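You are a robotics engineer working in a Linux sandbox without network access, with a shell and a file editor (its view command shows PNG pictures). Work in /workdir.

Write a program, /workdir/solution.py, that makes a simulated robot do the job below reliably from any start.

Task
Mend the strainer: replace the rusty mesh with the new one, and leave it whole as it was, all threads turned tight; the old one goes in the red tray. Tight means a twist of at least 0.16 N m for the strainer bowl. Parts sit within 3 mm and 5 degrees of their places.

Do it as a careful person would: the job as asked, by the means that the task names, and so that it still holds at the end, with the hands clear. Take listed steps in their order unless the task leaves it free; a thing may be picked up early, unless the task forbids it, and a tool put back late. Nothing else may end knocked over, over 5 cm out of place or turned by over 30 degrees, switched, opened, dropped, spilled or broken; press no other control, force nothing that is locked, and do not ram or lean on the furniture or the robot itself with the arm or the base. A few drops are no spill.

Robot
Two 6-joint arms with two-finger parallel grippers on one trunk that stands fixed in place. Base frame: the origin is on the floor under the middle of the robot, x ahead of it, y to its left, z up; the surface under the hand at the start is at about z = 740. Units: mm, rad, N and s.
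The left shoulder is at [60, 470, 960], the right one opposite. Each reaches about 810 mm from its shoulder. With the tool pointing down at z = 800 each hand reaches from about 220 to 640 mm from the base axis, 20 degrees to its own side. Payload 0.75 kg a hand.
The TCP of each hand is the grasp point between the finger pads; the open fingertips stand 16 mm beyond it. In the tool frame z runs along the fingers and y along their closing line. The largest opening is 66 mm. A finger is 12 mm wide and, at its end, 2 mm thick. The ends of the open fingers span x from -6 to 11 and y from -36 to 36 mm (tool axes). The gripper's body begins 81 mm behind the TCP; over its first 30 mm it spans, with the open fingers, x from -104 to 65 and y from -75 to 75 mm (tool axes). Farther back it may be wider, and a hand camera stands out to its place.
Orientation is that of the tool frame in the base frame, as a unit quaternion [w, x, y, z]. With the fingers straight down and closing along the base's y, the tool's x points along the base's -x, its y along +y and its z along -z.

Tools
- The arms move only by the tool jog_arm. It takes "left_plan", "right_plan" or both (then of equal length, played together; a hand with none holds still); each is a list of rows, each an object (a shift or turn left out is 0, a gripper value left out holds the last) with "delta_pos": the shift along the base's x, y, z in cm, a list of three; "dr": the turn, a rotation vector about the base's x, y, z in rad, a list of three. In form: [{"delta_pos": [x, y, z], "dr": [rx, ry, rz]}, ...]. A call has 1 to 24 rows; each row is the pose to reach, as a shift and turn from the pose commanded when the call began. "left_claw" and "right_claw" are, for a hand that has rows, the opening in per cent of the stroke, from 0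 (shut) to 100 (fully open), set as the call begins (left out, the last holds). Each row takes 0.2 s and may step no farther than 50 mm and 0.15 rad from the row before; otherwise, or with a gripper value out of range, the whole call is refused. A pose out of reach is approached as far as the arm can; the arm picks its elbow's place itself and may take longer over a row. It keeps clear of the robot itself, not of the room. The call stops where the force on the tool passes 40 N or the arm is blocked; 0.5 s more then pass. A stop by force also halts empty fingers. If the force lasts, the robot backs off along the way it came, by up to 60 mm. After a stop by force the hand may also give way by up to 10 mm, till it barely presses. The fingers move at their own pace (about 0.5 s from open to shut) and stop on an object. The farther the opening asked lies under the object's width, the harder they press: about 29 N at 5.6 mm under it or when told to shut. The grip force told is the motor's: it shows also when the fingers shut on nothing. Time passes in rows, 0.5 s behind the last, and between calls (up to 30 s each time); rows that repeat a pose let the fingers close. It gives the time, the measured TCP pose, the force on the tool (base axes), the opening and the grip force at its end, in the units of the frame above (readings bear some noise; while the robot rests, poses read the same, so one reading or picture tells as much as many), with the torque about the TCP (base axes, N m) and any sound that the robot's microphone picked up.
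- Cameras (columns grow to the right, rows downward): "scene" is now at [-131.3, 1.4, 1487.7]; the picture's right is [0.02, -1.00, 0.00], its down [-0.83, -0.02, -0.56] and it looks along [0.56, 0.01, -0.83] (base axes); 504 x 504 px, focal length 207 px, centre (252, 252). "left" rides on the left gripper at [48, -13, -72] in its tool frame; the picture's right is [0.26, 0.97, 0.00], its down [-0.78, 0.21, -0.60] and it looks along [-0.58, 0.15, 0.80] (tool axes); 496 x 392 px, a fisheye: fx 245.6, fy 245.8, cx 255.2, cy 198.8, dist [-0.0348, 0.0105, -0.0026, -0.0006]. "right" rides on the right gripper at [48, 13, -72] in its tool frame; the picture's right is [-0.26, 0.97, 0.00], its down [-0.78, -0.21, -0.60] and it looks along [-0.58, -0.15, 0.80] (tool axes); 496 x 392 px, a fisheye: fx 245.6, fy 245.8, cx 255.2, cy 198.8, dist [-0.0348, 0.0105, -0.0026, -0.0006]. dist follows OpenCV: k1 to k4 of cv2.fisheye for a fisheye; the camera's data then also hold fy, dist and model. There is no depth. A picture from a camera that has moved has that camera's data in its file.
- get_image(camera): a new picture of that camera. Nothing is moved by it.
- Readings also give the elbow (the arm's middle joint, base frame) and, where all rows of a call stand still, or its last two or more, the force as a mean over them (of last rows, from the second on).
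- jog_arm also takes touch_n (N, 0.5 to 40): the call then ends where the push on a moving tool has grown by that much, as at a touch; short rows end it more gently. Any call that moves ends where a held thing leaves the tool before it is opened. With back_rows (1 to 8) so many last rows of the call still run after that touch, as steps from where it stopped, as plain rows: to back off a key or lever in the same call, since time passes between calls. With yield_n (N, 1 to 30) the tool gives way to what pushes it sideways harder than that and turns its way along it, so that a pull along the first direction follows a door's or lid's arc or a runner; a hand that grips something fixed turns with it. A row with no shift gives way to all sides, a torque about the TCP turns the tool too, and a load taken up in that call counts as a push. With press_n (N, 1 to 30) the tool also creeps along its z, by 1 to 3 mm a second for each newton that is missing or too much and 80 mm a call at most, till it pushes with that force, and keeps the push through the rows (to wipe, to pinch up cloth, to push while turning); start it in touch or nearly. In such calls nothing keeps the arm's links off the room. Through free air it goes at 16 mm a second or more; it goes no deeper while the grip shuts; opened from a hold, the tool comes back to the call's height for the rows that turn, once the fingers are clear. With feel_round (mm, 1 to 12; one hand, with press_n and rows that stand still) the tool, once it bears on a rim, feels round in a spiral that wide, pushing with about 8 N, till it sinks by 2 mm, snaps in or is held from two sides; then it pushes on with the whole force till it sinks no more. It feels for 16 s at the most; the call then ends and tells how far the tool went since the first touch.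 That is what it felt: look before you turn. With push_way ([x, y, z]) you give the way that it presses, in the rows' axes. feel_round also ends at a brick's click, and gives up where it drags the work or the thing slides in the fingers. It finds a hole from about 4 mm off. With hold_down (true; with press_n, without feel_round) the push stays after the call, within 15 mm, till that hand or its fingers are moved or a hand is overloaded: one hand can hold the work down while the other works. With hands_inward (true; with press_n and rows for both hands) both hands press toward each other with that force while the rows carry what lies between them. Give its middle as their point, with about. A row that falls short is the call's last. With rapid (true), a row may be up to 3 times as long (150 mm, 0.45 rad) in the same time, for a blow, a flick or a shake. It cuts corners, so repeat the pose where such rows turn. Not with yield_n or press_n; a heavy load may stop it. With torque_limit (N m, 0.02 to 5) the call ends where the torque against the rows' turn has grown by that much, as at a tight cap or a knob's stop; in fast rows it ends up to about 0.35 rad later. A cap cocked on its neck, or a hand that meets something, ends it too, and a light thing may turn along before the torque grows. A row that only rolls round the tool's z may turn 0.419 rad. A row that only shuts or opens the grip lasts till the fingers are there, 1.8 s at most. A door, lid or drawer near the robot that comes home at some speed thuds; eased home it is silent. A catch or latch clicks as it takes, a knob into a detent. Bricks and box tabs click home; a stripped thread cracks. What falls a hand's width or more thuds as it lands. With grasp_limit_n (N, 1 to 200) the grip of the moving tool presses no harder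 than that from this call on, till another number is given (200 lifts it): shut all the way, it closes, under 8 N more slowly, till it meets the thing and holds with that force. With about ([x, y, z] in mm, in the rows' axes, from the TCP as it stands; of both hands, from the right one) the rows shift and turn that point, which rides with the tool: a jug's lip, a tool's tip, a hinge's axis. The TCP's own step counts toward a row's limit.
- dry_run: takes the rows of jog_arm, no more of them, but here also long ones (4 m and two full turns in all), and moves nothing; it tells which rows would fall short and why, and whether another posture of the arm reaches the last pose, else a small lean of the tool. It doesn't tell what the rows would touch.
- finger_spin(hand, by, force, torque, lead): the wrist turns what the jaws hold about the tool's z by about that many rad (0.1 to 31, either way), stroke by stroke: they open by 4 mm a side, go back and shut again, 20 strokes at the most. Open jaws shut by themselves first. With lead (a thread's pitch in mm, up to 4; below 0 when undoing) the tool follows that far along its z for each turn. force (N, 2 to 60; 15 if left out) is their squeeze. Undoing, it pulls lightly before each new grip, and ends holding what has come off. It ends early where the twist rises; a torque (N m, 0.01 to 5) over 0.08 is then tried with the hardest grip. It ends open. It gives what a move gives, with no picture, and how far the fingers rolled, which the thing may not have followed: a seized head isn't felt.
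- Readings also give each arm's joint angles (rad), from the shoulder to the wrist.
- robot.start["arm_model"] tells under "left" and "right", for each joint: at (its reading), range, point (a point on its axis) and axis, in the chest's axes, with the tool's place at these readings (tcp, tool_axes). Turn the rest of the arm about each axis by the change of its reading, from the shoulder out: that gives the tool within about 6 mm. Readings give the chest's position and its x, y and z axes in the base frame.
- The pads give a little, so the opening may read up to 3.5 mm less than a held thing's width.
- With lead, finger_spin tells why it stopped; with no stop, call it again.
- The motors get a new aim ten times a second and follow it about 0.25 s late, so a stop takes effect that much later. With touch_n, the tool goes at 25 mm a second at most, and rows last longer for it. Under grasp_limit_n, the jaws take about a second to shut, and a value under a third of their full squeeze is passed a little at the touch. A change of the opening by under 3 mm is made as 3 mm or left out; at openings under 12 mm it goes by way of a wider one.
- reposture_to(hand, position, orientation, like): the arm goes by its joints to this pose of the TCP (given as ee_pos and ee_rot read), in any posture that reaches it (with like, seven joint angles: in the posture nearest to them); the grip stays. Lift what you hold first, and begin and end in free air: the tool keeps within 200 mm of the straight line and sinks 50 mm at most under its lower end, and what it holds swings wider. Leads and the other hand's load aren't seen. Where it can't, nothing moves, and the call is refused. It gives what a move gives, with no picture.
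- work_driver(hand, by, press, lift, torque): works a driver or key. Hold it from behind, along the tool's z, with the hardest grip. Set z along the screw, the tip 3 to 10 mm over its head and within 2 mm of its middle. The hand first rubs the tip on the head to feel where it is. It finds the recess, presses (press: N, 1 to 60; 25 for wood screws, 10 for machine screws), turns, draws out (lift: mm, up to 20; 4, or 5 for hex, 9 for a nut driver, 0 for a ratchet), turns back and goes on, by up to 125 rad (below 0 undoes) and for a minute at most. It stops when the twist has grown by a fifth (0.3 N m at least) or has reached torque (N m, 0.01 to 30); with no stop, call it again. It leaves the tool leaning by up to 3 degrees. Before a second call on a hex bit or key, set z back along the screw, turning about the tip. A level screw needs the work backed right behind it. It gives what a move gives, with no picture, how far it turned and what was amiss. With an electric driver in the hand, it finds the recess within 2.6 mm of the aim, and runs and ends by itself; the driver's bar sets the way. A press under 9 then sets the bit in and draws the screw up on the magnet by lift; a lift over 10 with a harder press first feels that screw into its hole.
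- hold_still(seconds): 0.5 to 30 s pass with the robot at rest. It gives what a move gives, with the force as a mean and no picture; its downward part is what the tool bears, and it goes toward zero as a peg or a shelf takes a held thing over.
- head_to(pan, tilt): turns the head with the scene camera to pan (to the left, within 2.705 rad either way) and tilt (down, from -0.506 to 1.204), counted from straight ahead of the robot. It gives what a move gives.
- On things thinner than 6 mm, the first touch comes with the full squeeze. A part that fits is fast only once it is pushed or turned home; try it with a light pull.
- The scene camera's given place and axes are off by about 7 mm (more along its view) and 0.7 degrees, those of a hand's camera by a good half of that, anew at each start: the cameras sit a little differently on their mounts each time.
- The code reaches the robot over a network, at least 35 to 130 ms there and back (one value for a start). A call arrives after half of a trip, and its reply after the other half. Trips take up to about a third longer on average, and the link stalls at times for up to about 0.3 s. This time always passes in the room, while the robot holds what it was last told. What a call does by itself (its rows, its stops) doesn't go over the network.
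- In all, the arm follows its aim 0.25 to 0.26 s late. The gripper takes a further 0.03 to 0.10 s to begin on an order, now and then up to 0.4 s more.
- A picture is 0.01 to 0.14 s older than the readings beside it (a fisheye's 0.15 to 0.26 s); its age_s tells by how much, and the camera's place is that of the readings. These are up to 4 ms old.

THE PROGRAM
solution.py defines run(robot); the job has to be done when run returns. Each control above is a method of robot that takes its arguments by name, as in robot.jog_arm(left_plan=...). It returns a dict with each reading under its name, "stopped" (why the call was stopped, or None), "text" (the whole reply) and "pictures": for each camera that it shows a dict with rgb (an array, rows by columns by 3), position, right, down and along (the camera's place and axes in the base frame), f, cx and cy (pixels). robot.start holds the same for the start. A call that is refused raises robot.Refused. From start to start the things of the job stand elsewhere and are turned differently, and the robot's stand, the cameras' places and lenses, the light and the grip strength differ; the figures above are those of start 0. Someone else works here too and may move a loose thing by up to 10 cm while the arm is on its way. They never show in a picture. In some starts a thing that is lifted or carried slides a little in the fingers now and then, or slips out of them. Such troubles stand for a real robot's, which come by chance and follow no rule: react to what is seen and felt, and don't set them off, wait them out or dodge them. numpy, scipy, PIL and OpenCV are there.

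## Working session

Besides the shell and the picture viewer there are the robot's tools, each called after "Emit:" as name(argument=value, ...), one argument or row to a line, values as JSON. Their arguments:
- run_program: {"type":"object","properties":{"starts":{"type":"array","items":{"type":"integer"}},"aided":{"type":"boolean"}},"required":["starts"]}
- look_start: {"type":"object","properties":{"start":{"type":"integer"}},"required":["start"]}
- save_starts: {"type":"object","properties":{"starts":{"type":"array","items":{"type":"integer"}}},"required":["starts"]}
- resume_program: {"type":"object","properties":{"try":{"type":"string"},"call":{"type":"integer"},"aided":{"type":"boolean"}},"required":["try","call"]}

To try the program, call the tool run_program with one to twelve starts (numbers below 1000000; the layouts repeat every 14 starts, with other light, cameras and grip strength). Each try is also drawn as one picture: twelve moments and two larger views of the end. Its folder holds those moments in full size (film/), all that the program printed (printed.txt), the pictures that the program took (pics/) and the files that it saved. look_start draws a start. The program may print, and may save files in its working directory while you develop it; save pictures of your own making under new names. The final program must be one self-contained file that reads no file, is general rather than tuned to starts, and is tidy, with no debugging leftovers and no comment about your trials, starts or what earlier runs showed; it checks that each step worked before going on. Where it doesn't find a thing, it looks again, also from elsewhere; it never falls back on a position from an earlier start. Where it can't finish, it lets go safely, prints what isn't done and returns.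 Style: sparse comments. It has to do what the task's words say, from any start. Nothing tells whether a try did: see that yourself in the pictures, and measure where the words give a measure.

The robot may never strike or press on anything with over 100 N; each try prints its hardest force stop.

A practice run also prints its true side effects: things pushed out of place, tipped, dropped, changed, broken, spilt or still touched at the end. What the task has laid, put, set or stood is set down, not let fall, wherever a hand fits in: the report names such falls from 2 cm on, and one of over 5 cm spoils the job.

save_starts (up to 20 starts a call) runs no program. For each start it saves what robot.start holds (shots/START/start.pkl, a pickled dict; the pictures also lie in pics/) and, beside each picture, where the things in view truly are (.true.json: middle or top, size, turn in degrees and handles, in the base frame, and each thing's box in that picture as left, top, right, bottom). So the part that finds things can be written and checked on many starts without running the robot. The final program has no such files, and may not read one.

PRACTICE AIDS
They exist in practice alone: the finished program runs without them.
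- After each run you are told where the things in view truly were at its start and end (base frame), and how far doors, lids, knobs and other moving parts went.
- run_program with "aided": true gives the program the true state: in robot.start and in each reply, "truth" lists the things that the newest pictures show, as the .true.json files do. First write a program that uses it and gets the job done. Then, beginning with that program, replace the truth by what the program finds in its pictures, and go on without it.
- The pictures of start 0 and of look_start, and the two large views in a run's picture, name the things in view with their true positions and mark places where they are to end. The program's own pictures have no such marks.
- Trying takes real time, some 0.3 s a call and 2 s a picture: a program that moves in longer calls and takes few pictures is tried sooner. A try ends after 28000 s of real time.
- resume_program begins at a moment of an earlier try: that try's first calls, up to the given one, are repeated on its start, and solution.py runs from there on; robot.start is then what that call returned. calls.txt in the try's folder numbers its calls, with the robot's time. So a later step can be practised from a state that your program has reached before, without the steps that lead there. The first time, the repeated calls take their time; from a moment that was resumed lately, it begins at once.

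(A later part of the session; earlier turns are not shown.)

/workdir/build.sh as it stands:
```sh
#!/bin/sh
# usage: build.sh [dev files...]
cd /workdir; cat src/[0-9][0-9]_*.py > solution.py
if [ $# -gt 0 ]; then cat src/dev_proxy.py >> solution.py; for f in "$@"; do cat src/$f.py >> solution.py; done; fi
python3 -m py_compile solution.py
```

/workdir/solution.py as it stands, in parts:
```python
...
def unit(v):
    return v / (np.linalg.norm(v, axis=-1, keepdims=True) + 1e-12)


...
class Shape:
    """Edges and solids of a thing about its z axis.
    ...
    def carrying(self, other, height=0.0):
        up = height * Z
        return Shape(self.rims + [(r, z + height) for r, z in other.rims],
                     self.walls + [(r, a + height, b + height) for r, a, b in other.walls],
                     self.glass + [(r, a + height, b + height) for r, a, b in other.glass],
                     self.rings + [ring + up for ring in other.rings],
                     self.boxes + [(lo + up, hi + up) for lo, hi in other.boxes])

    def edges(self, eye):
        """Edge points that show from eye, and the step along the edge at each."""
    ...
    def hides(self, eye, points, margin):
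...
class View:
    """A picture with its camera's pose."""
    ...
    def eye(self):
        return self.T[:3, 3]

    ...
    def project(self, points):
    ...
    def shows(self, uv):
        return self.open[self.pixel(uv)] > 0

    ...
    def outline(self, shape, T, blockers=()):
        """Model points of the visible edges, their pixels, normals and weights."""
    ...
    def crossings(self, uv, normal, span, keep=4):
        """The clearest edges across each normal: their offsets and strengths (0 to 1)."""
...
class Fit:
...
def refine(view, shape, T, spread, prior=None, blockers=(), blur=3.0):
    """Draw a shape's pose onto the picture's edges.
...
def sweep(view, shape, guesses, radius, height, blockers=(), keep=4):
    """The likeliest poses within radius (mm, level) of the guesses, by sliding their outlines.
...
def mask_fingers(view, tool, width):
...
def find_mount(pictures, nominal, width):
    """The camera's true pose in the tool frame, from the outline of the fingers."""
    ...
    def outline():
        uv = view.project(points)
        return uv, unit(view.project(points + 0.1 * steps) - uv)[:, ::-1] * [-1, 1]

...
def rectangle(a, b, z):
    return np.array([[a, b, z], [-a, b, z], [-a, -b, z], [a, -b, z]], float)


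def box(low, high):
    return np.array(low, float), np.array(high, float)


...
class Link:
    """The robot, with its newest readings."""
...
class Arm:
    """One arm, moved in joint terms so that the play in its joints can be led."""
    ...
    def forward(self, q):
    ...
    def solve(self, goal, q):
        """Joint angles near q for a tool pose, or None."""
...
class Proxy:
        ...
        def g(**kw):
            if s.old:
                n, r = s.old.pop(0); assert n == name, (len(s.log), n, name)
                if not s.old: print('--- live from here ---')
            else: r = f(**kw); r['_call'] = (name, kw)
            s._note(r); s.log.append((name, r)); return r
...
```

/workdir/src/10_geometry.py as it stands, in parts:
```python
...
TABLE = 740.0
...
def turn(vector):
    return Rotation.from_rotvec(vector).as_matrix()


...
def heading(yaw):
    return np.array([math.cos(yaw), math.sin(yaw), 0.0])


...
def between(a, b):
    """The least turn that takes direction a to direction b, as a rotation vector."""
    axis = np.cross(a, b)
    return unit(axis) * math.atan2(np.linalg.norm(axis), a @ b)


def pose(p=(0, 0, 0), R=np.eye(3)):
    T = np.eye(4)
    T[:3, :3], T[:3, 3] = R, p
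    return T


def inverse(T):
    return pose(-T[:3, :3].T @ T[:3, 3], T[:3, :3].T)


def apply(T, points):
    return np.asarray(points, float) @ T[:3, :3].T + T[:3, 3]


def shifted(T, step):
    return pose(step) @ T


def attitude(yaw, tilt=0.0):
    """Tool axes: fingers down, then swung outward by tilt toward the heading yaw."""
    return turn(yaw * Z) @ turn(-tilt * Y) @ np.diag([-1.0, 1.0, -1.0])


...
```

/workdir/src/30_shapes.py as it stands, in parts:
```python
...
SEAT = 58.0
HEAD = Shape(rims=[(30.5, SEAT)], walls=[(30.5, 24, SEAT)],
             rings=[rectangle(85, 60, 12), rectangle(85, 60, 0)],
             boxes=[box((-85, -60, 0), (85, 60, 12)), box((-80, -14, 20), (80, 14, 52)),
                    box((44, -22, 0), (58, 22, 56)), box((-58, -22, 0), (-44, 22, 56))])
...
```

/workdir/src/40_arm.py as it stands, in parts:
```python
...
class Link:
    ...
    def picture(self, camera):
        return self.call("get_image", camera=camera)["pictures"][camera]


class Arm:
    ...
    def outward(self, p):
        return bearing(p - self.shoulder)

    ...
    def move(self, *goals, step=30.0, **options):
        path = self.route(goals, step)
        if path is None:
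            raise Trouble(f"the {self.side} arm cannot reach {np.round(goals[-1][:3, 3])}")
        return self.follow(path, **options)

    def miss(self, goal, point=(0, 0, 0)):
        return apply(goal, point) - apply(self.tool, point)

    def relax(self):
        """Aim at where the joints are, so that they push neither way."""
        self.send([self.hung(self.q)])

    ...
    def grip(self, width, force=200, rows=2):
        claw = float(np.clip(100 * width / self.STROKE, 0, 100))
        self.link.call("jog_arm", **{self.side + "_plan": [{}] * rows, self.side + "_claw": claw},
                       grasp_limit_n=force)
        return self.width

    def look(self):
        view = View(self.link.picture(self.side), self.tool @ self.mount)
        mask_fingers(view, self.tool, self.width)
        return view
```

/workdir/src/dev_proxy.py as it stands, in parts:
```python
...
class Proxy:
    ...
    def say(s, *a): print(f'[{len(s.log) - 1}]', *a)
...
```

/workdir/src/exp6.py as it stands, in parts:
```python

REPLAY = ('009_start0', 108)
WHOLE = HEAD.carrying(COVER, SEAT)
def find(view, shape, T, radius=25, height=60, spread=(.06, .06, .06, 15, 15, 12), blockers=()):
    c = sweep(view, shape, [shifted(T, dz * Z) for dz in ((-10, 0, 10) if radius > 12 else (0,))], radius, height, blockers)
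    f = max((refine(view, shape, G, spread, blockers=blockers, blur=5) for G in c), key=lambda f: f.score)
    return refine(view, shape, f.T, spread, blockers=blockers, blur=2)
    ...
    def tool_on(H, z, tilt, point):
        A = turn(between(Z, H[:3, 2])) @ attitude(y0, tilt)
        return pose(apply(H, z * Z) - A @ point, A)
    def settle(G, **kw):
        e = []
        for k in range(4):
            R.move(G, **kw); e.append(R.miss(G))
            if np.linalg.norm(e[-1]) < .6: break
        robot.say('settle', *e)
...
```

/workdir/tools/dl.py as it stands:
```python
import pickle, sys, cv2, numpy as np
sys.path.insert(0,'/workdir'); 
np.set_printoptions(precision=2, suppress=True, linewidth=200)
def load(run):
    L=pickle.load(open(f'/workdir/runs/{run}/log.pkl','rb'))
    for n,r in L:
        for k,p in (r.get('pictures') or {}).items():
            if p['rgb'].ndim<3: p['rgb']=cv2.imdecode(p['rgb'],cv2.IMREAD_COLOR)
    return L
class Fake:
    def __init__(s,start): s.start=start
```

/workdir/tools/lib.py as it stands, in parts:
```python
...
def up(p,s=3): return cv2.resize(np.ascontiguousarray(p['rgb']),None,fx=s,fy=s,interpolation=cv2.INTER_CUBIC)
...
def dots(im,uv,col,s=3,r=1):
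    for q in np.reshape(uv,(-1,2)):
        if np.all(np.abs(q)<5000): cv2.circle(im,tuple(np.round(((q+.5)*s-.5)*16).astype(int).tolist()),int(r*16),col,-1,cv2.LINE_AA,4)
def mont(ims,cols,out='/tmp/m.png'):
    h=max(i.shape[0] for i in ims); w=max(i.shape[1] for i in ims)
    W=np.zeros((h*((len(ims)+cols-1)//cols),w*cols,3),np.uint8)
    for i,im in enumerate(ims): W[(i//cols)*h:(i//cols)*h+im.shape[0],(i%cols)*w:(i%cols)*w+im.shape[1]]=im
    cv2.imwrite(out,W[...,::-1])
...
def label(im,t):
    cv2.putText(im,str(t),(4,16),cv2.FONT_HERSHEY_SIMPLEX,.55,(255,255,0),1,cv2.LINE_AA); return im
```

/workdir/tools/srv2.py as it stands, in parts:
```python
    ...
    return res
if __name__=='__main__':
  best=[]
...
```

Emit:
resume_program(
  try="009_start0",
  call=108,
  aided=true,
)

```text
start 0: the program ran to its end; ended at 246 s after 48 calls; force stops 0; side effects: wf bowl is still touched; picture: runs/010_start0/film.png
truly, at the start (base frame, mm): strainer head middle [438.0, -96.0, 799.0], turned -75.0 degrees; new mesh middle [422.0, 277.0, 774.0], turned 112.0 degrees; strainer cover middle [438.0, -96.0, 856.0], turned -75.0 degrees; scrap top [426.0, -339.0, 744.0], turned -69.0 degrees; strainer board middle [460.0, 268.0, 744.0], turned -100.0 degrees; red tray middle [426.0, -339.0, 755.0], turned -69.0 degrees
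truly, at the end (base frame, mm): strainer head middle [433.0, -99.0, 799.0], turned -77.0 degrees; new mesh middle [422.0, 277.0, 774.0], turned 112.0 degrees; mesh keeper middle [433.0, -99.0, 859.0], turned -77.0 degrees; strainer bowl middle [433.0, -99.0, 851.0], turned -92.0 degrees; strainer cover middle [580.0, -249.0, 798.0], turned -96.0 degrees; rusty mesh middle [434.0, -99.0, 824.0], turned -77.0 degrees; scrap top [426.0, -339.0, 744.0], turned -69.0 degrees; red tray middle [426.0, -339.0, 755.0], turned -69.0 degrees; strainer board middle [460.0, 268.0, 744.0], turned -100.0 degrees; leaflet middle [798.0, -93.0, 873.0], turned -78.0 degrees
head [433.0, -99.0, 799.0] -77.0 bowl [433.0, -99.0, 850.0] -117.0 0 None []
[114] roll miss [ 1.9  2.  -5.8] q6 -1.299 lag -0.006 [8.1, 7.8, 4.5] [-0.01, 0.12, -0.05] 49.0 head [433.0, -99.0, 799.0] -77.0 bowl [433.0, -99.0, 851.0] -42.0 0 None []
[116] roll miss [ 2.5  3.2 -5.9] q6 -2.598 lag -0.007 [-1.9, -1.6, 1.0] [0.14, -0.02, -0.05] 49.0 head [433.0, -99.0, 799.0] -77.0 bowl [433.0, -99.0, 851.0] 32.0 0 None []
[122] gripped miss [ 2.6  3.7 -6.1] q6 2.594 lag 0.003 [-8.2, -8.9, -0.7] [0.17, -0.19, 0.03] 49.2 head [433.0, -99.0, 799.0] -77.0 bowl [432.0, -99.0, 851.0] 32.0 2 None []
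[124] roll miss [ 1.6  4.7 -6. ] q6 1.308 lag -0.012 [-5.3, -6.2, 1.0] [0.11, -0.1, -0.1] 49.2 head [433.0, -99.0, 799.0] -77.0 bowl [433.0, -100.0, 851.0] 106.0 2 None []
[126] roll miss [ 0.5  4.2 -6.3] q6 0.008 lag -0.011 [0.6, -0.1, 0.2] [-0.01, 0.05, -0.01] 49.2 head [433.0, -99.0, 799.0] -77.0 bowl [434.0, -101.0, 851.0] -179.0 2 None []
[128] roll miss [ 0.5  3.7 -7.1] q6 -1.299 lag -0.004 [1.3, 0.9, -0.8] [-0.13, -0.03, 0.02] 49.2 head [433.0, -99.0, 799.0] -77.0 bowl [434.0, -100.0, 852.0] -104.0 2 None []
[130] roll miss [ 2.   2.5 -7.6] q6 -2.598 lag -0.006 [4.5, 3.4, 0.8] [-0.04, 0.1, -0.02] 49.2 head [433.0, -99.0, 799.0] -77.0 bowl [433.0, -98.0, 853.0] -30.0 1 None []
[136] gripped miss [ 1.9  2.8 -7.6] q6 2.595 lag -0.000 [1.9, 2.4, -0.3] [-0.13, 0.0, 0.02] 48.4 head [433.0, -99.0, 799.0] -77.0 bowl [433.0, -99.0, 851.0] -30.0 1 None []
[138] roll miss [ 1.9  3.9 -7.7] q6 1.303 lag -0.009 [2.0, 1.1, 2.7] [-0.17, 0.01, -0.03] 48.4 head [433.0, -99.0, 799.0] -77.0 bowl [433.0, -100.0, 851.0] 44.0 1 None []
[140] roll miss [ 0.3  4.2 -7.7] q6 0.000 lag -0.006 [-2.4, -1.2, 0.8] [0.1, -0.06, -0.03] 48.4 head [433.0, -99.0, 799.0] -77.0 bowl [434.0, -100.0, 851.0] 119.0 2 None []
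[142] roll miss [ 1.   3.2 -7.7] q6 -1.300 lag -0.005 [5.1, 4.3, 0.4] [-0.09, 0.22, -0.05] 48.4 head [433.0, -99.0, 799.0] -77.0 bowl [434.0, -99.0, 851.0] -167.0 1 None []
[144] roll miss [ 1.7  3.  -7.8] q6 -2.598 lag -0.007 [-1.4, -2.3, 0.1] [0.05, 0.12, -0.03] 48.4 head [433.0, -99.0, 799.0] -77.0 bowl [433.0, -99.0, 851.0] -92.0 1 None []
[150] gripped miss [ 1.7  3.1 -8.3] q6 2.598 lag -0.001 [2.6, 2.1, 0.6] [-0.05, 0.08, 0.06] 48.2 head [433.0, -99.0, 799.0] -77.0 bowl [433.0, -99.0, 851.0] -92.0 0 None []
[155] gripped miss [ 1.4  3.4 -7.9] q6 -0.001 lag -0.004 [-0.5, 0.0, -1.3] [0.08, -0.1, -0.02] 49.0 head [433.0, -99.0, 799.0] -77.0 bowl [433.0, -99.0, 851.0] -92.0 0 None []
```

```bash
cd /workdir; tail -3 runs/010_start0/calls.txt; cp src/exp6.py src/exp7.py && python3 - <<'EOF'
s=open('/workdir/src/exp7.py').read()
s=s.replace("('009_start0', 108)","('010_start0', 156)")
s+='''    def tr(*names): robot.say(*[(n, robot.truth[n]['centre'], robot.truth[n]['yaw'], robot.truth[n]['tilt']) for n in names])
    def park(held_T, spot, lift):
        held = inverse(R.tool) @ held_T; y2 = R.outward(spot)
        D = pose(spot, turn((y2 - y0) * Z) @ turn(between(held_T[:3, 2], Z)) @ held_T[:3, :3]) @ inverse(held)
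        return D
    def put(D, high, width):
        R.move(shifted(D, high * Z), shifted(D, 20 * Z)); R.look()
        for dz in (6, 2, -2, -6):
            R.move(shifted(D, dz * Z), step=6, free=dz > 4); m = R.miss(shifted(D, dz * Z)); robot.say('down', dz, m)
            if m[2] < -2.5: break
        R.relax(); R.grip(width); R.move(shifted(R.tool, 50 * Z)); R.look()
    H = find(R.look(), HEAD, H, 8, 30).T; robot.say('H', H[:3, 3], H[:3, 2] * 100)
    G = R.tool; D = park(pose(G[:3, 3] - 70 * Z), np.array([500, -250, TABLE]), 0)
    for dz in (10, 40, 80):
        R.move(shifted(G, dz * Z), step=8, free=False); robot.say('lift', R.miss(shifted(G, dz * Z))); R.look(); link.picture('left'); tr('strainer head', 'strainer bowl', 'mesh keeper')
    put(D, 140, 66); tr('strainer bowl')
    R.move(shifted(R.tool, 110 * Z))
    for z, t, back in ((150, .6, 60), (170, 0, 30), (150, .3, 0)):
        R.move(shifted(tool_on(H, z, t, [3, 0, 16]), -back * heading(y0))); f = find(R.look(), HEAD, H, 8, 30); robot.say('H', f.p, f.axis * 100, f.score)
    H = f.T; R.grip(40)
    G = tool_on(H, 116.5, .3, [3, 0, 16]); settle(shifted(G, 14 * Z)); R.look(); settle(G); R.look()
    robot.say('grip', R.grip(0), R.miss(G)); R.look(); tr('strainer head', 'mesh keeper')
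    D = park(H @ pose(110 * Z), np.array([540, -190, TABLE]), 0); G = R.tool
    for dz in (4, 8, 14, 30):
        R.move(shifted(G, dz * Z), step=4, free=False); robot.say('lift', R.miss(shifted(G, dz * Z)), link.readings['right_ft_force']); link.picture('left'); tr('strainer head', 'mesh keeper', 'rusty mesh')
    R.look(); put(D, 150, 40); tr('mesh keeper'); R.move(shifted(R.tool, 110 * Z)); R.grip(50)
    for z, t, back in ((150, .6, 60), (170, 0, 30), (140, .3, 0)):
        R.move(shifted(tool_on(H, z, t, [3, 0, 16]), -back * heading(y0))); f = find(R.look(), HEAD, H, 8, 30); robot.say('H', f.p, f.axis * 100, f.score)
    H = f.T; G = tool_on(H, 92, .3, [3, 0, 16]); settle(G); R.look()
    robot.say('grip', R.grip(0), R.miss(G)); R.look(); tr('strainer head', 'rusty mesh')
    t = np.array(robot.truth['scrap']['top']); D = park(H @ pose(SEAT * Z), t + [9, 3, 0], 0); G = R.tool
    for dz in (5, 12, 40, 75):
        R.move(shifted(G, dz * Z), step=6, free=False); robot.say('lift', R.miss(shifted(G, dz * Z)), link.readings['right_ft_force']); R.look(); link.picture('left'); tr('strainer head', 'rusty mesh')
    put(D, 140, 50); tr('rusty mesh'); R.move(shifted(R.tool, 110 * Z)); R.grip(66)
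    for z, t, back, dy in ((130, .6, 60, 0), (150, 0, 10, 0), (135, .3, -20, 0), (100, .3, 40, 0), (130, 0, -30, 0), (130, .3, 0, 1)):
        R.move(pose(apply(H, z * Z) - back * heading(y0), attitude(y0 + dy, t))); f = find(R.look(), HEAD, H, 8, 30); robot.say('H', f.p, f.axis * 100, f.score)
    link.picture('left'); link.picture('scene')
'''
open('/workdir/src/exp7.py','w').write(s)
EOF
./build.sh exp7
```

```text
154 246.0 s jog_arm
155 246.0 s get_image
156 246.1 s get_image
```

Emit:
resume_program(
  try="010_start0",
  call=156,
  aided=true,
)

```text
start 0: the program ran to its end; ended at 365 s after 105 calls; force stops 0; side effects: none; picture: runs/011_start0/film.png
truly, at the start (base frame, mm): strainer head middle [438.0, -96.0, 799.0], turned -75.0 degrees; new mesh middle [422.0, 277.0, 774.0], turned 112.0 degrees; strainer cover middle [438.0, -96.0, 856.0], turned -75.0 degrees; scrap top [426.0, -339.0, 744.0], turned -69.0 degrees; strainer board middle [460.0, 268.0, 744.0], turned -100.0 degrees; red tray middle [426.0, -339.0, 755.0], turned -69.0 degrees
truly, at the end (base frame, mm): strainer head middle [431.0, -101.0, 799.0], turned -77.0 degrees; new mesh middle [422.0, 277.0, 774.0], turned 112.0 degrees; mesh keeper middle [537.0, -189.0, 748.0], turned -90.0 degrees; strainer bowl middle [493.0, -252.0, 786.0], turned -111.0 degrees; strainer cover middle [582.0, -250.0, 798.0], turned -98.0 degrees; rusty mesh middle [430.0, -337.0, 770.0], turned -102.0 degrees; scrap top [426.0, -339.0, 744.0], turned -69.0 degrees; red tray middle [426.0, -339.0, 755.0], turned -69.0 degrees; strainer board middle [460.0, 268.0, 744.0], turned -100.0 degrees; leaflet middle [798.0, -93.0, 873.0], turned -78.0 degrees
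 keeper', [433.0, -99.0, 859.0], -77.0, 0)
[194] lift [1.1 0.3 3.5] [2.1, 1.7, -11.6]
[195] ('strainer head', [433.0, -99.0, 800.0], -76.0, 0) ('mesh keeper', [433.0, -99.0, 859.0], -76.0, 0) ('rusty mesh', [433.0, -99.0, 824.0], -76.0, 0)
[196] lift [2.7 2.  7.9] [2.2, 2.7, -12.5]
[197] ('strainer head', [431.0, -101.0, 800.0], -77.0, 0) ('mesh keeper', [431.0, -101.0, 859.0], -76.0, 0) ('rusty mesh', [431.0, -101.0, 824.0], -77.0, 0)
[198] lift [-0.2 -0.2  1.3] [5.9, 6.5, -3.9]
[199] ('strainer head', [431.0, -101.0, 799.0], -77.0, 0) ('mesh keeper', [433.0, -99.0, 872.0], -76.0, 1) ('rusty mesh', [430.0, -101.0, 824.0], -77.0, 0)
[200] lift [0.5 0.5 3.5] [0.9, 1.5, -6.8]
[201] ('strainer head', [431.0, -101.0, 799.0], -77.0, 0) ('mesh keeper', [433.0, -100.0, 885.0], -76.0, 1) ('rusty mesh', [430.0, -101.0, 824.0], -77.0, 0)
[205] down 6 [ 0.6 -1.   0.1]
[206] down 2 [-0.4 -2.1 -3.7]
[210] ('mesh keeper', [537.0, -189.0, 748.0], -90.0, 0)
[214] H [435.2 -99.5 746.2] [ -1.1  -2.6 100. ] 0.658693959105705
[216] H [438.4 -98.2 739.4] [-3.4 -0.6 99.9] 0.7344625658148083
[218] H [437.1 -99.7 742.2] [ -1.9   0.2 100. ] 0.7138624207241546
[222] settle [-0.9  0.4 -3.2] [ 1.5 -0.7 -0. ] [-0.9 -0.1 -0.3] [-0.6  0.5  0.1]
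[224] grip 28.8 [-0.5  0.6  0.9]
[225] ('strainer head', [431.0, -101.0, 799.0], -77.0, 0) ('rusty mesh', [431.0, -102.0, 824.0], -77.0, 0)
[226] lift [-0.2 -0.3  2.3] [6.0, 5.6, -5.0]
[228] ('strainer head', [431.0, -101.0, 799.0], -77.0, 0) ('rusty mesh', [431.0, -101.0, 827.0], -77.0, 0)
[229] lift [0.4 0.4 4.8] [1.3, 1.8, -7.3]
[231] ('strainer head', [431.0, -101.0, 799.0], -77.0, 0) ('rusty mesh', [430.0, -102.0, 832.0], -77.0, 0)
[232] lift [0.5 0.4 4.4] [1.4, 0.5, -7.2]
[234] ('strainer head', [431.0, -101.0, 799.0], -77.0, 0) ('rusty mesh', [430.0, -103.0, 860.0], -77.0, 0)
[235] lift [ 1.2 -0.1  3.6] [1.0, 1.3, -7.2]
[237] ('strainer head', [431.0, -101.0, 799.0], -77.0, 0) ('rusty mesh', [428.0, -103.0, 896.0], -77.0, 0)
[240] down 6 [ 0.3 -0.6 -0.5]
[241] down 2 [-1.4 -0.8 -3.4]
[245] ('rusty mesh', [430.0, -337.0, 770.0], -102.0, 0)
[249] H [ 435.1 -100.3  742.6] [10.9  2.6 99.4] 0.6815874987107516
[251] H [437.7 -98.9 740.4] [ -2.2  -0.4 100. ] 0.7281459269316292
[253] H [437.  -99.8 742.1] [ -1.6   0.  100. ] 0.7479693235490538
[255] H [ 433.3 -101.6  743.6] [  2.4   1.3 100. ] 0.7185658860558748
[257] H [ 436.9 -100.1  741.8] [ -1.8   0.6 100. ] 0.7666800696449494
[259] H [437.  -98.9 742.1] [ -2.5  -1.4 100. ] 0.7431779021898586
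```

```bash
cd /workdir && sed -n '/live from/,$p' runs/011_start0/printed.txt | cut -c1-230 | head -24; python3 - <<'EOF'
import sys; sys.path.insert(0,'/workdir/tools')
from dl import *
from lib import mont,label
L=load('011_start0')
print([(i,list(r['pictures'])[0][0]) for i,(n,r) in enumerate(L) if i>155 and r.get('pictures')])
ims=[]
for i in (165,183,185,193,202,216,236,239):
    for k,p in L[i][1]['pictures'].items(): ims.append(label(p['rgb'].copy(),i))
mont(ims,4)
EOF
```

```text
--- live from here ---
[157] H [437.1 -98.3 743.5] [  0.7   1.  100. ]
[158] lift [0.9 0.6 5.1]
[160] ('strainer head', [433.0, -99.0, 799.0], -77.0, 0) ('strainer bowl', [432.0, -101.0, 856.0], -92.0, 1) ('mesh keeper', [433.0, -99.0, 859.0], -77.0, 0)
[161] lift [-0.2 -0.1  5.5]
[163] ('strainer head', [433.0, -99.0, 799.0], -77.0, 0) ('strainer bowl', [433.0, -100.0, 885.0], -92.0, 0) ('mesh keeper', [433.0, -99.0, 859.0], -77.0, 0)
[164] lift [-0.2 -0.2  5.6]
[166] ('strainer head', [433.0, -99.0, 799.0], -77.0, 0) ('strainer bowl', [432.0, -101.0, 925.0], -92.0, 1) ('mesh keeper', [433.0, -99.0, 859.0], -77.0, 0)
[169] down 6 [ 0.5 -0.3  0.7]
[170] down 2 [ 0.6  0.1 -1.7]
[171] down -2 [ 0.4  0.  -5.5]
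[175] ('strainer bowl', [495.0, -251.0, 786.0], -111.0, 0)
[178] H [436.1 -98.7 748. ] [ -1.5  -1.6 100. ] 0.6219577906838503
[180] H [440.5 -96.  739. ] [ -2.9  -0.8 100. ] 0.7489933046694128
[182] H [440.2 -96.7 741.7] [ -2.2  -0.4 100. ] 0.7350379811793291
[187] settle [-1.1 -0.  -3.8] [0.6 0.3 0.2] [-0.1  0.2  1.1] [ 0.4 -0.5  1.3]
[190] settle [ 0.6 -0.6 -1.4] [ 0.1 -0.3 -0.2]
[192] grip 16.6 [-1.   0.3 -1.5]
[193] ('strainer head', [433.0, -99.0, 799.0], -77.0, 0) ('mesh keeper', [433.0, -99.0, 859.0], -77.0, 0)
[194] lift [1.1 0.3 3.5] [2.1, 1.7, -11.6]
[195] ('strainer head', [433.0, -99.0, 800.0], -76.0, 0) ('mesh keeper', [433.0, -99.0, 859.0], -76.0, 0) ('rusty mesh', [433.0, -99.0, 824.0], -76.0, 0)
[196] lift [2.7 2.  7.9] [2.2, 2.7, -12.5]
[197] ('strainer head', [431.0, -101.0, 800.0], -77.0, 0) ('mesh keeper', [431.0, -101.0, 859.0], -76.0, 0) ('rusty mesh', [431.0, -101.0, 824.0], -77.0, 0)
[198] lift [-0.2 -0.2  1.3] [5.9, 6.5, -3.9]
[(156, 'r'), (157, 'r'), (159, 'r'), (160, 'l'), (162, 'r'), (163, 'l'), (165, 'r'), (166, 'l'), (168, 'r'), (175, 'r'), (178, 'r'), (180, 'r'), (182, 'r'), (188, 'r'), (191, 'r'), (193, 'r'), (195, 'l'), (197, 'l'), (199, 'l'), (201, 'l'), (202, 'r'), (204, 'r'), (210, 'r'), (214, 'r'), (216, 'r'), (218, 'r'), (223, 'r'), (225, 'r'), (227, 'r'), (228, 'l'), (230, 'r'), (231, 'l'), (233, 'r'), (234, 'l'), (236, 'r'), (237, 'l'), (239, 'r'), (245, 'r'), (249, 'r'), (251, 'r'), (253, 'r'), (255, 'r'), (257, 'r'), (259, 'r'), (260, 'l'), (261, 's')]
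```

View /tmp/m.png

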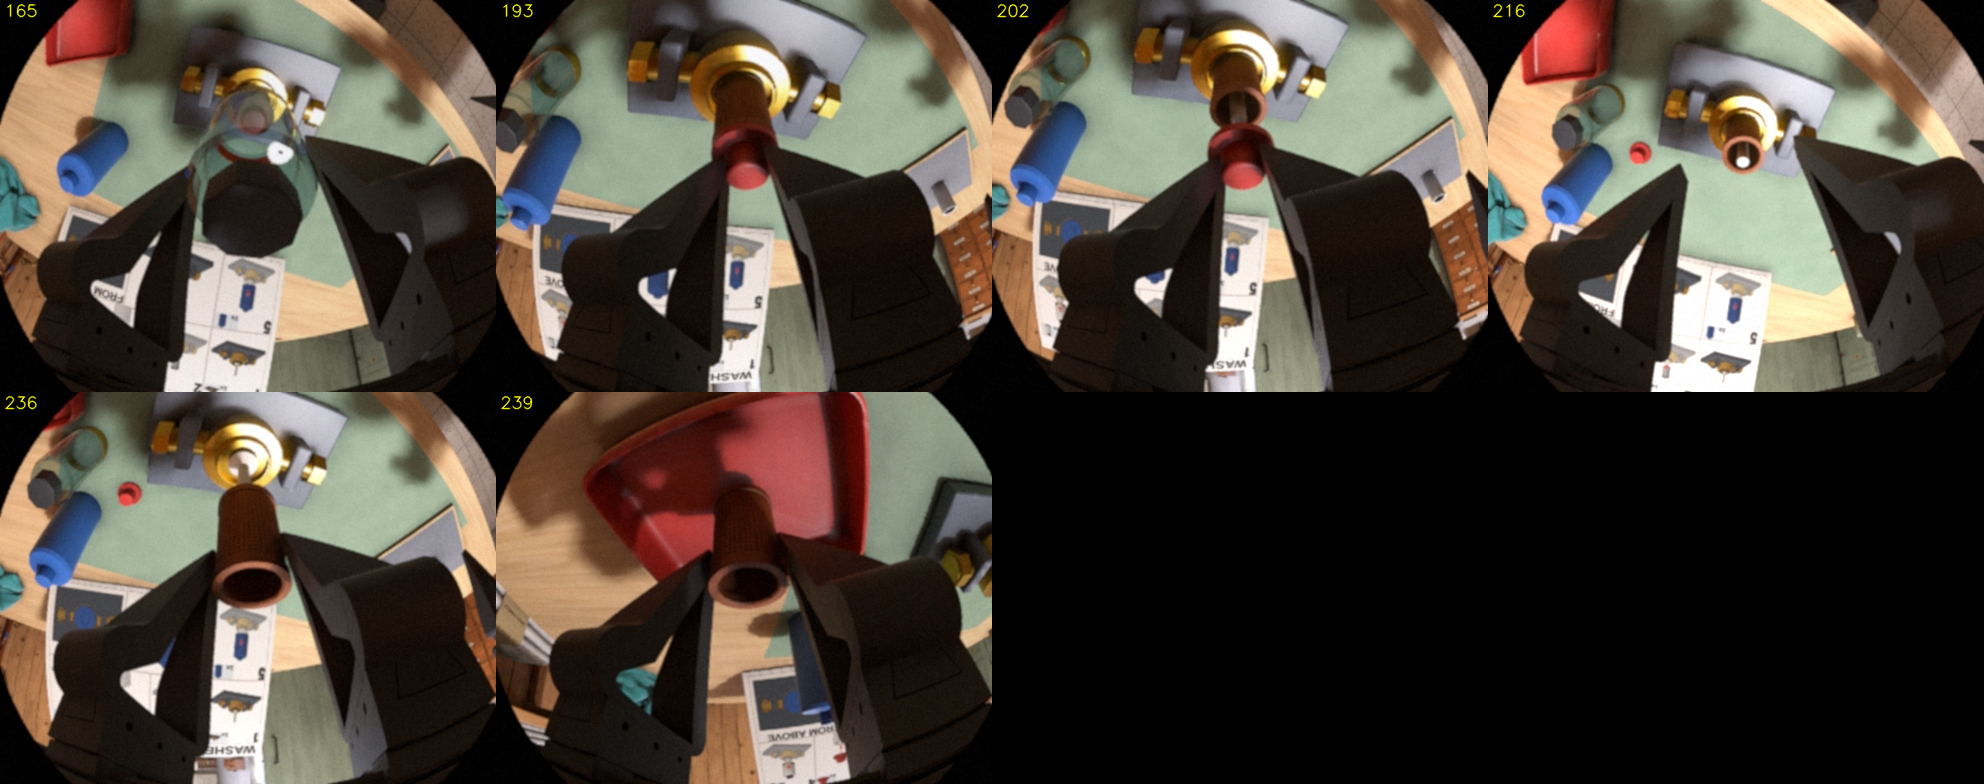

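```bash
cd /workdir; python3 - <<'EOF'
import sys; sys.path.insert(0,'/workdir/tools')
from dl import *
from lib import mont,label,up
L=load('011_start0')
ims=[]
for i,(x0,y0) in ((249,(185,40)),(251,(185,20)),(253,(185,10)),(255,(185,40)),(178,(185,20)),(214,(185,20)),(188,(185,30)),(223,(185,50))):
    p=list(L[i][1]['pictures'].values())[0]; ims.append(label(up({'rgb':p['rgb'][y0:y0+170,x0:x0+135]},3),i))
mont(ims,4)
EOF
```

```text
(no output)
```

View /tmp/m.png

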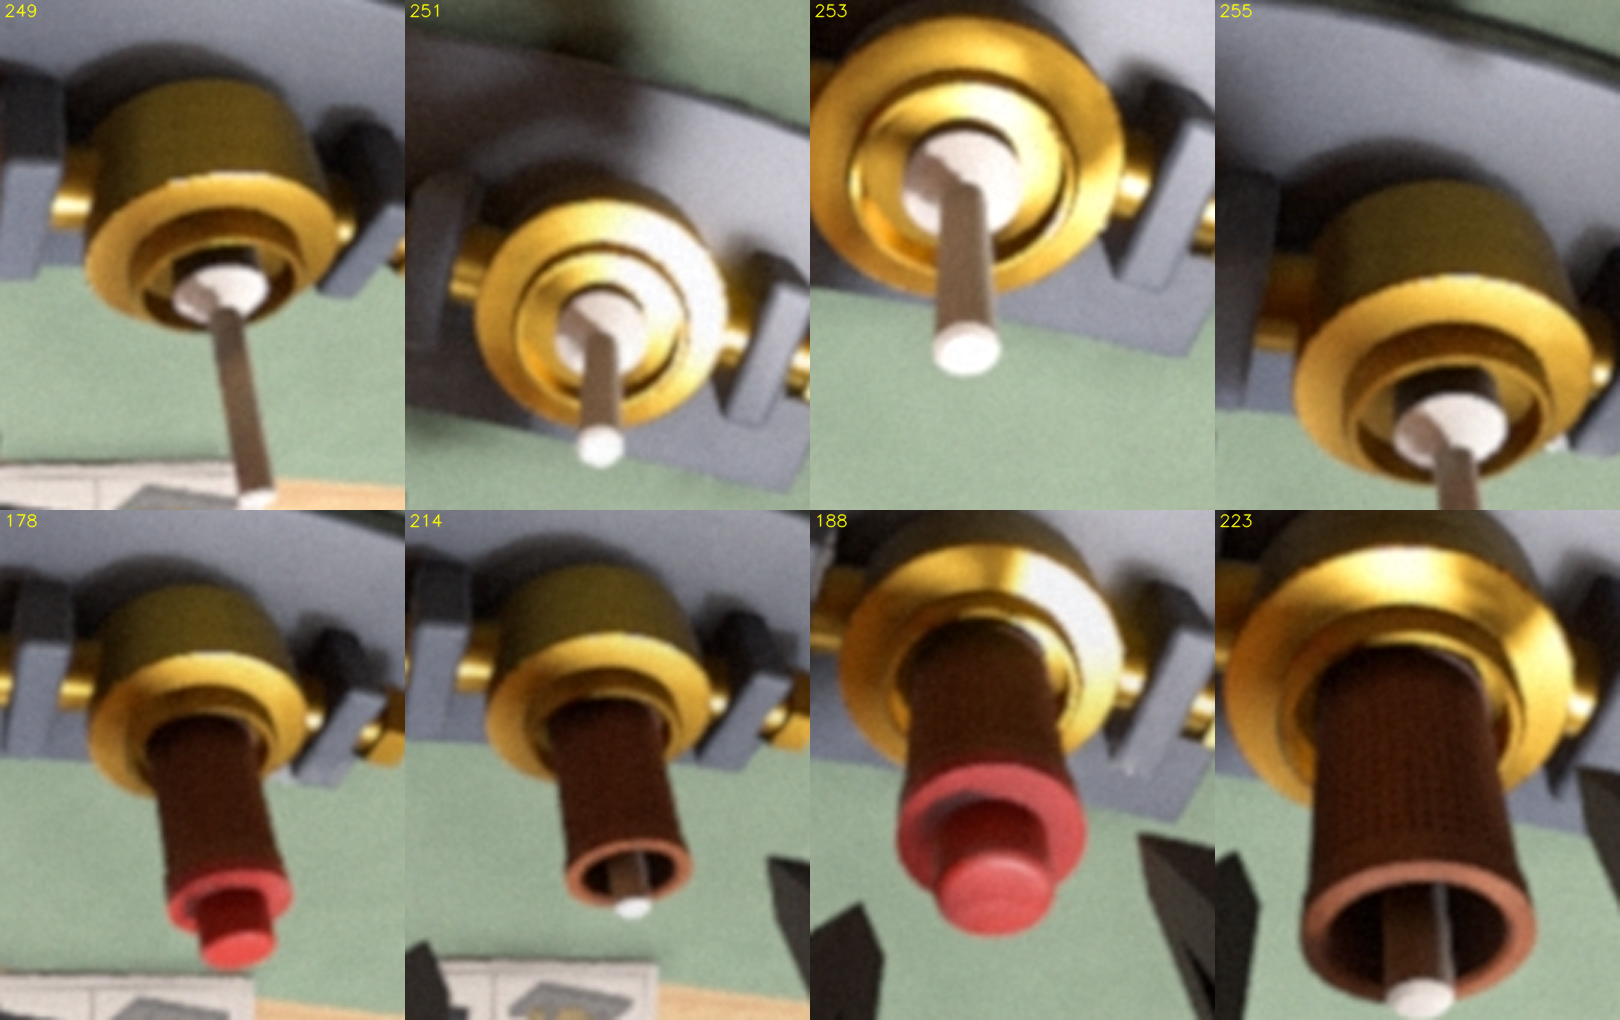

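```bash
cd /workdir && cat > tools/dims.py <<'EOF'
import sys; sys.path.insert(0,'/workdir/tools')
from dl import *
from solution import *
from lib import mont,label,dots
def run_views(run,want=None):
    """all hand views of a log, camera pose by raw readings + finger mount"""
    L=load(run); link=Link(Fake(L[0][1])); arms={s:Arm(link,s) for s in ('left','right')}; raw=[]
    for i,(n,r) in enumerate(L):
        link.readings.update(r)
        if n=='get_image':
            for s in arms:
                if s in r['pictures']: raw.append((i,s,r['pictures'][s],arms[s].q,arms[s].width,{t['name']:t for t in r.get('truth') or []}))
    for s,A in arms.items():
        P=[p for i,k,p,q,w,t in raw if k==s and w>65][:4]
        if P: A.mount=find_mount(P,A.mount,66.)[0]
    V={}
    for i,s,p,q,w,t in raw:
        if want is not None and i not in want: continue
        T=arms[s].forward(q)[0]; v=View(p,T@arms[s].mount); v.q=q; v.tool=T; v.width=w; v.truth=t; v.side=s; mask_fingers(v,T,w); V[i]=v
    return V,arms
def truth_pose(t): return pose([*t['centre'][:2],t['foot_top_z'][0]],turn(math.radians(t['yaw'])*Z))
def find(view, shape, T, radius=25, height=60, spread=(.06, .06, .06, 15, 15, 12), blockers=()):
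    c = sweep(view, shape, [shifted(T, dz * Z) for dz in ((-10, 0, 10) if radius > 12 else (0,))], radius, height, blockers)
    f = max((refine(view, shape, G, spread, blockers=blockers, blur=5) for G in c), key=lambda f: f.score)
    return refine(view, shape, f.T, spread, blockers=blockers, blur=2)
def draw(v,shape,T,s=2,blockers=(),box=None):
    im=cv2.resize(np.ascontiguousarray(v.lens['rgb']),None,fx=s,fy=s,interpolation=cv2.INTER_CUBIC)
    uv=v.outline(shape,T,blockers)[1]; dots(im,uv,(0,255,255),s,.8)
    if box is not None: uv=v.project(apply(T,np.array(box)))
    if not len(uv): return im
    lo=np.maximum(uv.min(0)-8,0)*s; hi=(uv.max(0)+8)*s
    return im[int(lo[1]):int(hi[1]),int(lo[0]):int(hi[0])].copy()
def all_points(shape,eye):
    h=shape.hides; shape.hides=lambda e,p,m:np.zeros(len(p),bool)
    out=shape.edges(eye); del shape.hides; return out
def bundle(items,dims,free,sigmas=(2,2,1.3,1.3,.9,.9,.7,.7),prior=.3):
    """items: [view, make(dims)->Shape, T, blockers]"""
    dims=dict(dims); d0=dict(dims); nf=len(free)
    for sg in sigmas:
        N=6*len(items)+nf; H=np.zeros((N,N)); g=np.zeros(N); cache={}
        for n,it in enumerate(items):
            v,make,T,bl=it
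            if make not in cache: cache[make]=(make(dims),[make({**dims,f:dims[f]+1e-4}) for f in free])
            S,Ss=cache[make]; eye=apply(inverse(T),v.eye); P,steps=all_points(S,eye)
            W=apply(T,P); uv=v.project(W); al=(v.project(apply(T,P+.05*steps))-uv)/.05
            ok=~S.hides(eye,P,-.3)&v.shows(uv)
            for o,at in bl: ok&=~o.hides(apply(inverse(at),v.eye),apply(inverse(at),W),1.)
            nr=(unit(al)[:,::-1]*[-1,1])[ok]; wt=np.minimum(np.linalg.norm(al,axis=1)/4,1.5)[ok]; W=W[ok]; uv=uv[ok]
            mv=[np.cross(T[:3,k],W-T[:3,3]) for k in range(3)]+list(np.eye(3))
            for S2 in Ss:
                P2=all_points(S2,eye)[0]; mv.append(((P2-P)[ok]/1e-4)@T[:3,:3].T if len(P2)==len(P) else 0*W)
            J=np.stack([((v.project(W+1e-3*m)-uv)*nr).sum(1)/1e-3 for m in mv],1)
            off,st=v.crossings(uv,nr,math.ceil(3*sg)); like=st*np.exp(-.5*(off/sg)**2); sh=like/(like.sum(1,keepdims=True)+.25)*wt[:,None]
            idx=np.r_[6*n:6*n+6,N-nf:N]; H[np.ix_(idx,idx)]+=J.T@(J*sh.sum(1)[:,None]); g[idx]+=J.T@(sh*off).sum(1)
            H[idx[:6],idx[:6]]+=[400,400,400,.01,.01,.01]
        H[range(N-nf,N),range(N-nf,N)]+=prior; g[N-nf:]-=prior*np.array([dims[f]-d0[f] for f in free])
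        dx=np.linalg.solve(H,g)*1.3
        for n,it in enumerate(items): it[2]=pose(it[2][:3,3]+dx[6*n+3:6*n+6],it[2][:3,:3]@turn(dx[6*n:6*n+3]))
        for k,f in enumerate(free): dims[f]+=dx[N-nf+k]
    sd=.3*np.sqrt(np.diag(np.linalg.inv(H))[N-nf:])
    print(' '.join(f'{f}={dims[f]:.2f}({s:.2f})' for f,s in zip(free,sd)))
    return dims
D=dict(a=85,b=60,pz=12,br=30.5,bz0=22,seat=58,nr=21,ni=19,nz=65,sr=10.7,sz=64,rr=4,rz=119,cx0=45,cx1=55,cy=18,cz=56,
       mr=15,mi=11.7,mh=52,kr=15,kf=3,kb=8.5,kh=17,kc=7.5,kcz=1.)
def body_(d):
    cl=[np.array([[s*d['cx0'],d['cy'],d['cz']],[s*d['cx1'],d['cy'],d['cz']],[s*d['cx1'],-d['cy'],d['cz']],[s*d['cx0'],-d['cy'],d['cz']]]) for s in (-1,1)]
    return Shape(rims=[(d['br'],d['seat']),(d['br'],d['bz0'])],walls=[(d['br'],d['bz0'],d['seat'])],rings=[rectangle(d['a'],d['b'],d['pz']),rectangle(d['a'],d['b'],0)]+cl,
      boxes=[box((-d['a'],-d['b'],0),(d['a'],d['b'],d['pz'])),box((-62,-9,28),(62,9,46)),box((62,-13,24),(79,13,50)),box((-79,-13,24),(-62,13,50)),box((d['cx0'],-d['cy'],0),(d['cx1'],d['cy'],d['cz'])),box((-d['cx1'],-d['cy'],0),(-d['cx0'],d['cy'],d['cz']))])
def bare(d): return body_(d).carrying(Shape(rims=[(d['nr'],d['seat']),(d['nr'],d['nz']),(d['ni'],d['nz']),(d['sr'],d['sz']),(d['rr'],d['rz'])],walls=[(d['sr'],d['seat'],d['sz']),(d['rr'],d['sz'],d['rz'])],glass=[(d['nr'],d['seat'],d['nz'])]))
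def mesh(d): return Shape(rims=[(d['mr'],d['mh']),(d['mi'],d['mh'])],walls=[(d['mr'],0,d['mh'])])
def keeper(d): return Shape(rims=[(d['kr'],d['kf']),(d['kr'],0),(d['kb'],d['kf']),(d['kc'],d['kh'])],walls=[(d['kr'],0,d['kf']),(d['kb'],d['kf'],d['kh']-d['kcz'])])
def meshed(d): return bare(d).carrying(mesh(d),d['seat'])
def kept(d): return meshed(d).carrying(keeper(d),d['seat']+d['mh'])
if __name__=='__main__':
    groups={bare:(249,251,253,255,257,259,260),meshed:(214,216,218,223,225),kept:(178,180,182,188,191,193)}
    V,arms=run_views('011_start0',[i for g in groups.values() for i in g]); items=[]
    for make,ids in groups.items():
        for i in ids:
            v=V[i]; f=find(v,make(D),truth_pose(v.truth['strainer head']),25,60); items.append([v,make,f.T,()])
    free=[k for k in D if k not in('a','b','kcz')]
    d=bundle(items,D,free,(3,3,2,2,2,1.3,1.3,1.3,.9,.9,.7,.7))
    B=[[x,y,z] for x in(-45,45) for y in(-45,45) for z in(25,110)]
    mont([draw(v,m(d),T,3,box=[[0,0,130],*[[x,y,50] for x in (-40,40) for y in (-30,30)]]) for v,m,T,b in [items[k] for k in (0,2,3,7,10,12,15,16)]],4)
EOF
./build.sh; python3 tools/dims.py
```

```text
pz=13.64(0.07) br=31.24(0.01) bz0=21.54(0.09) seat=54.07(0.08) nr=20.43(0.01) ni=19.42(0.01) nz=63.18(0.08) sr=11.07(0.02) sz=64.65(0.09) rr=3.97(0.01) rz=115.93(0.08) cx0=48.68(0.03) cx1=52.51(0.02) cy=18.79(0.05) cz=55.10(0.08) mr=15.01(0.01) mi=11.69(0.02) mh=53.09(0.03) kr=15.30(0.02) kf=4.25(0.04) kb=8.85(0.02) kh=17.24(0.04) kc=8.48(0.02)
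```

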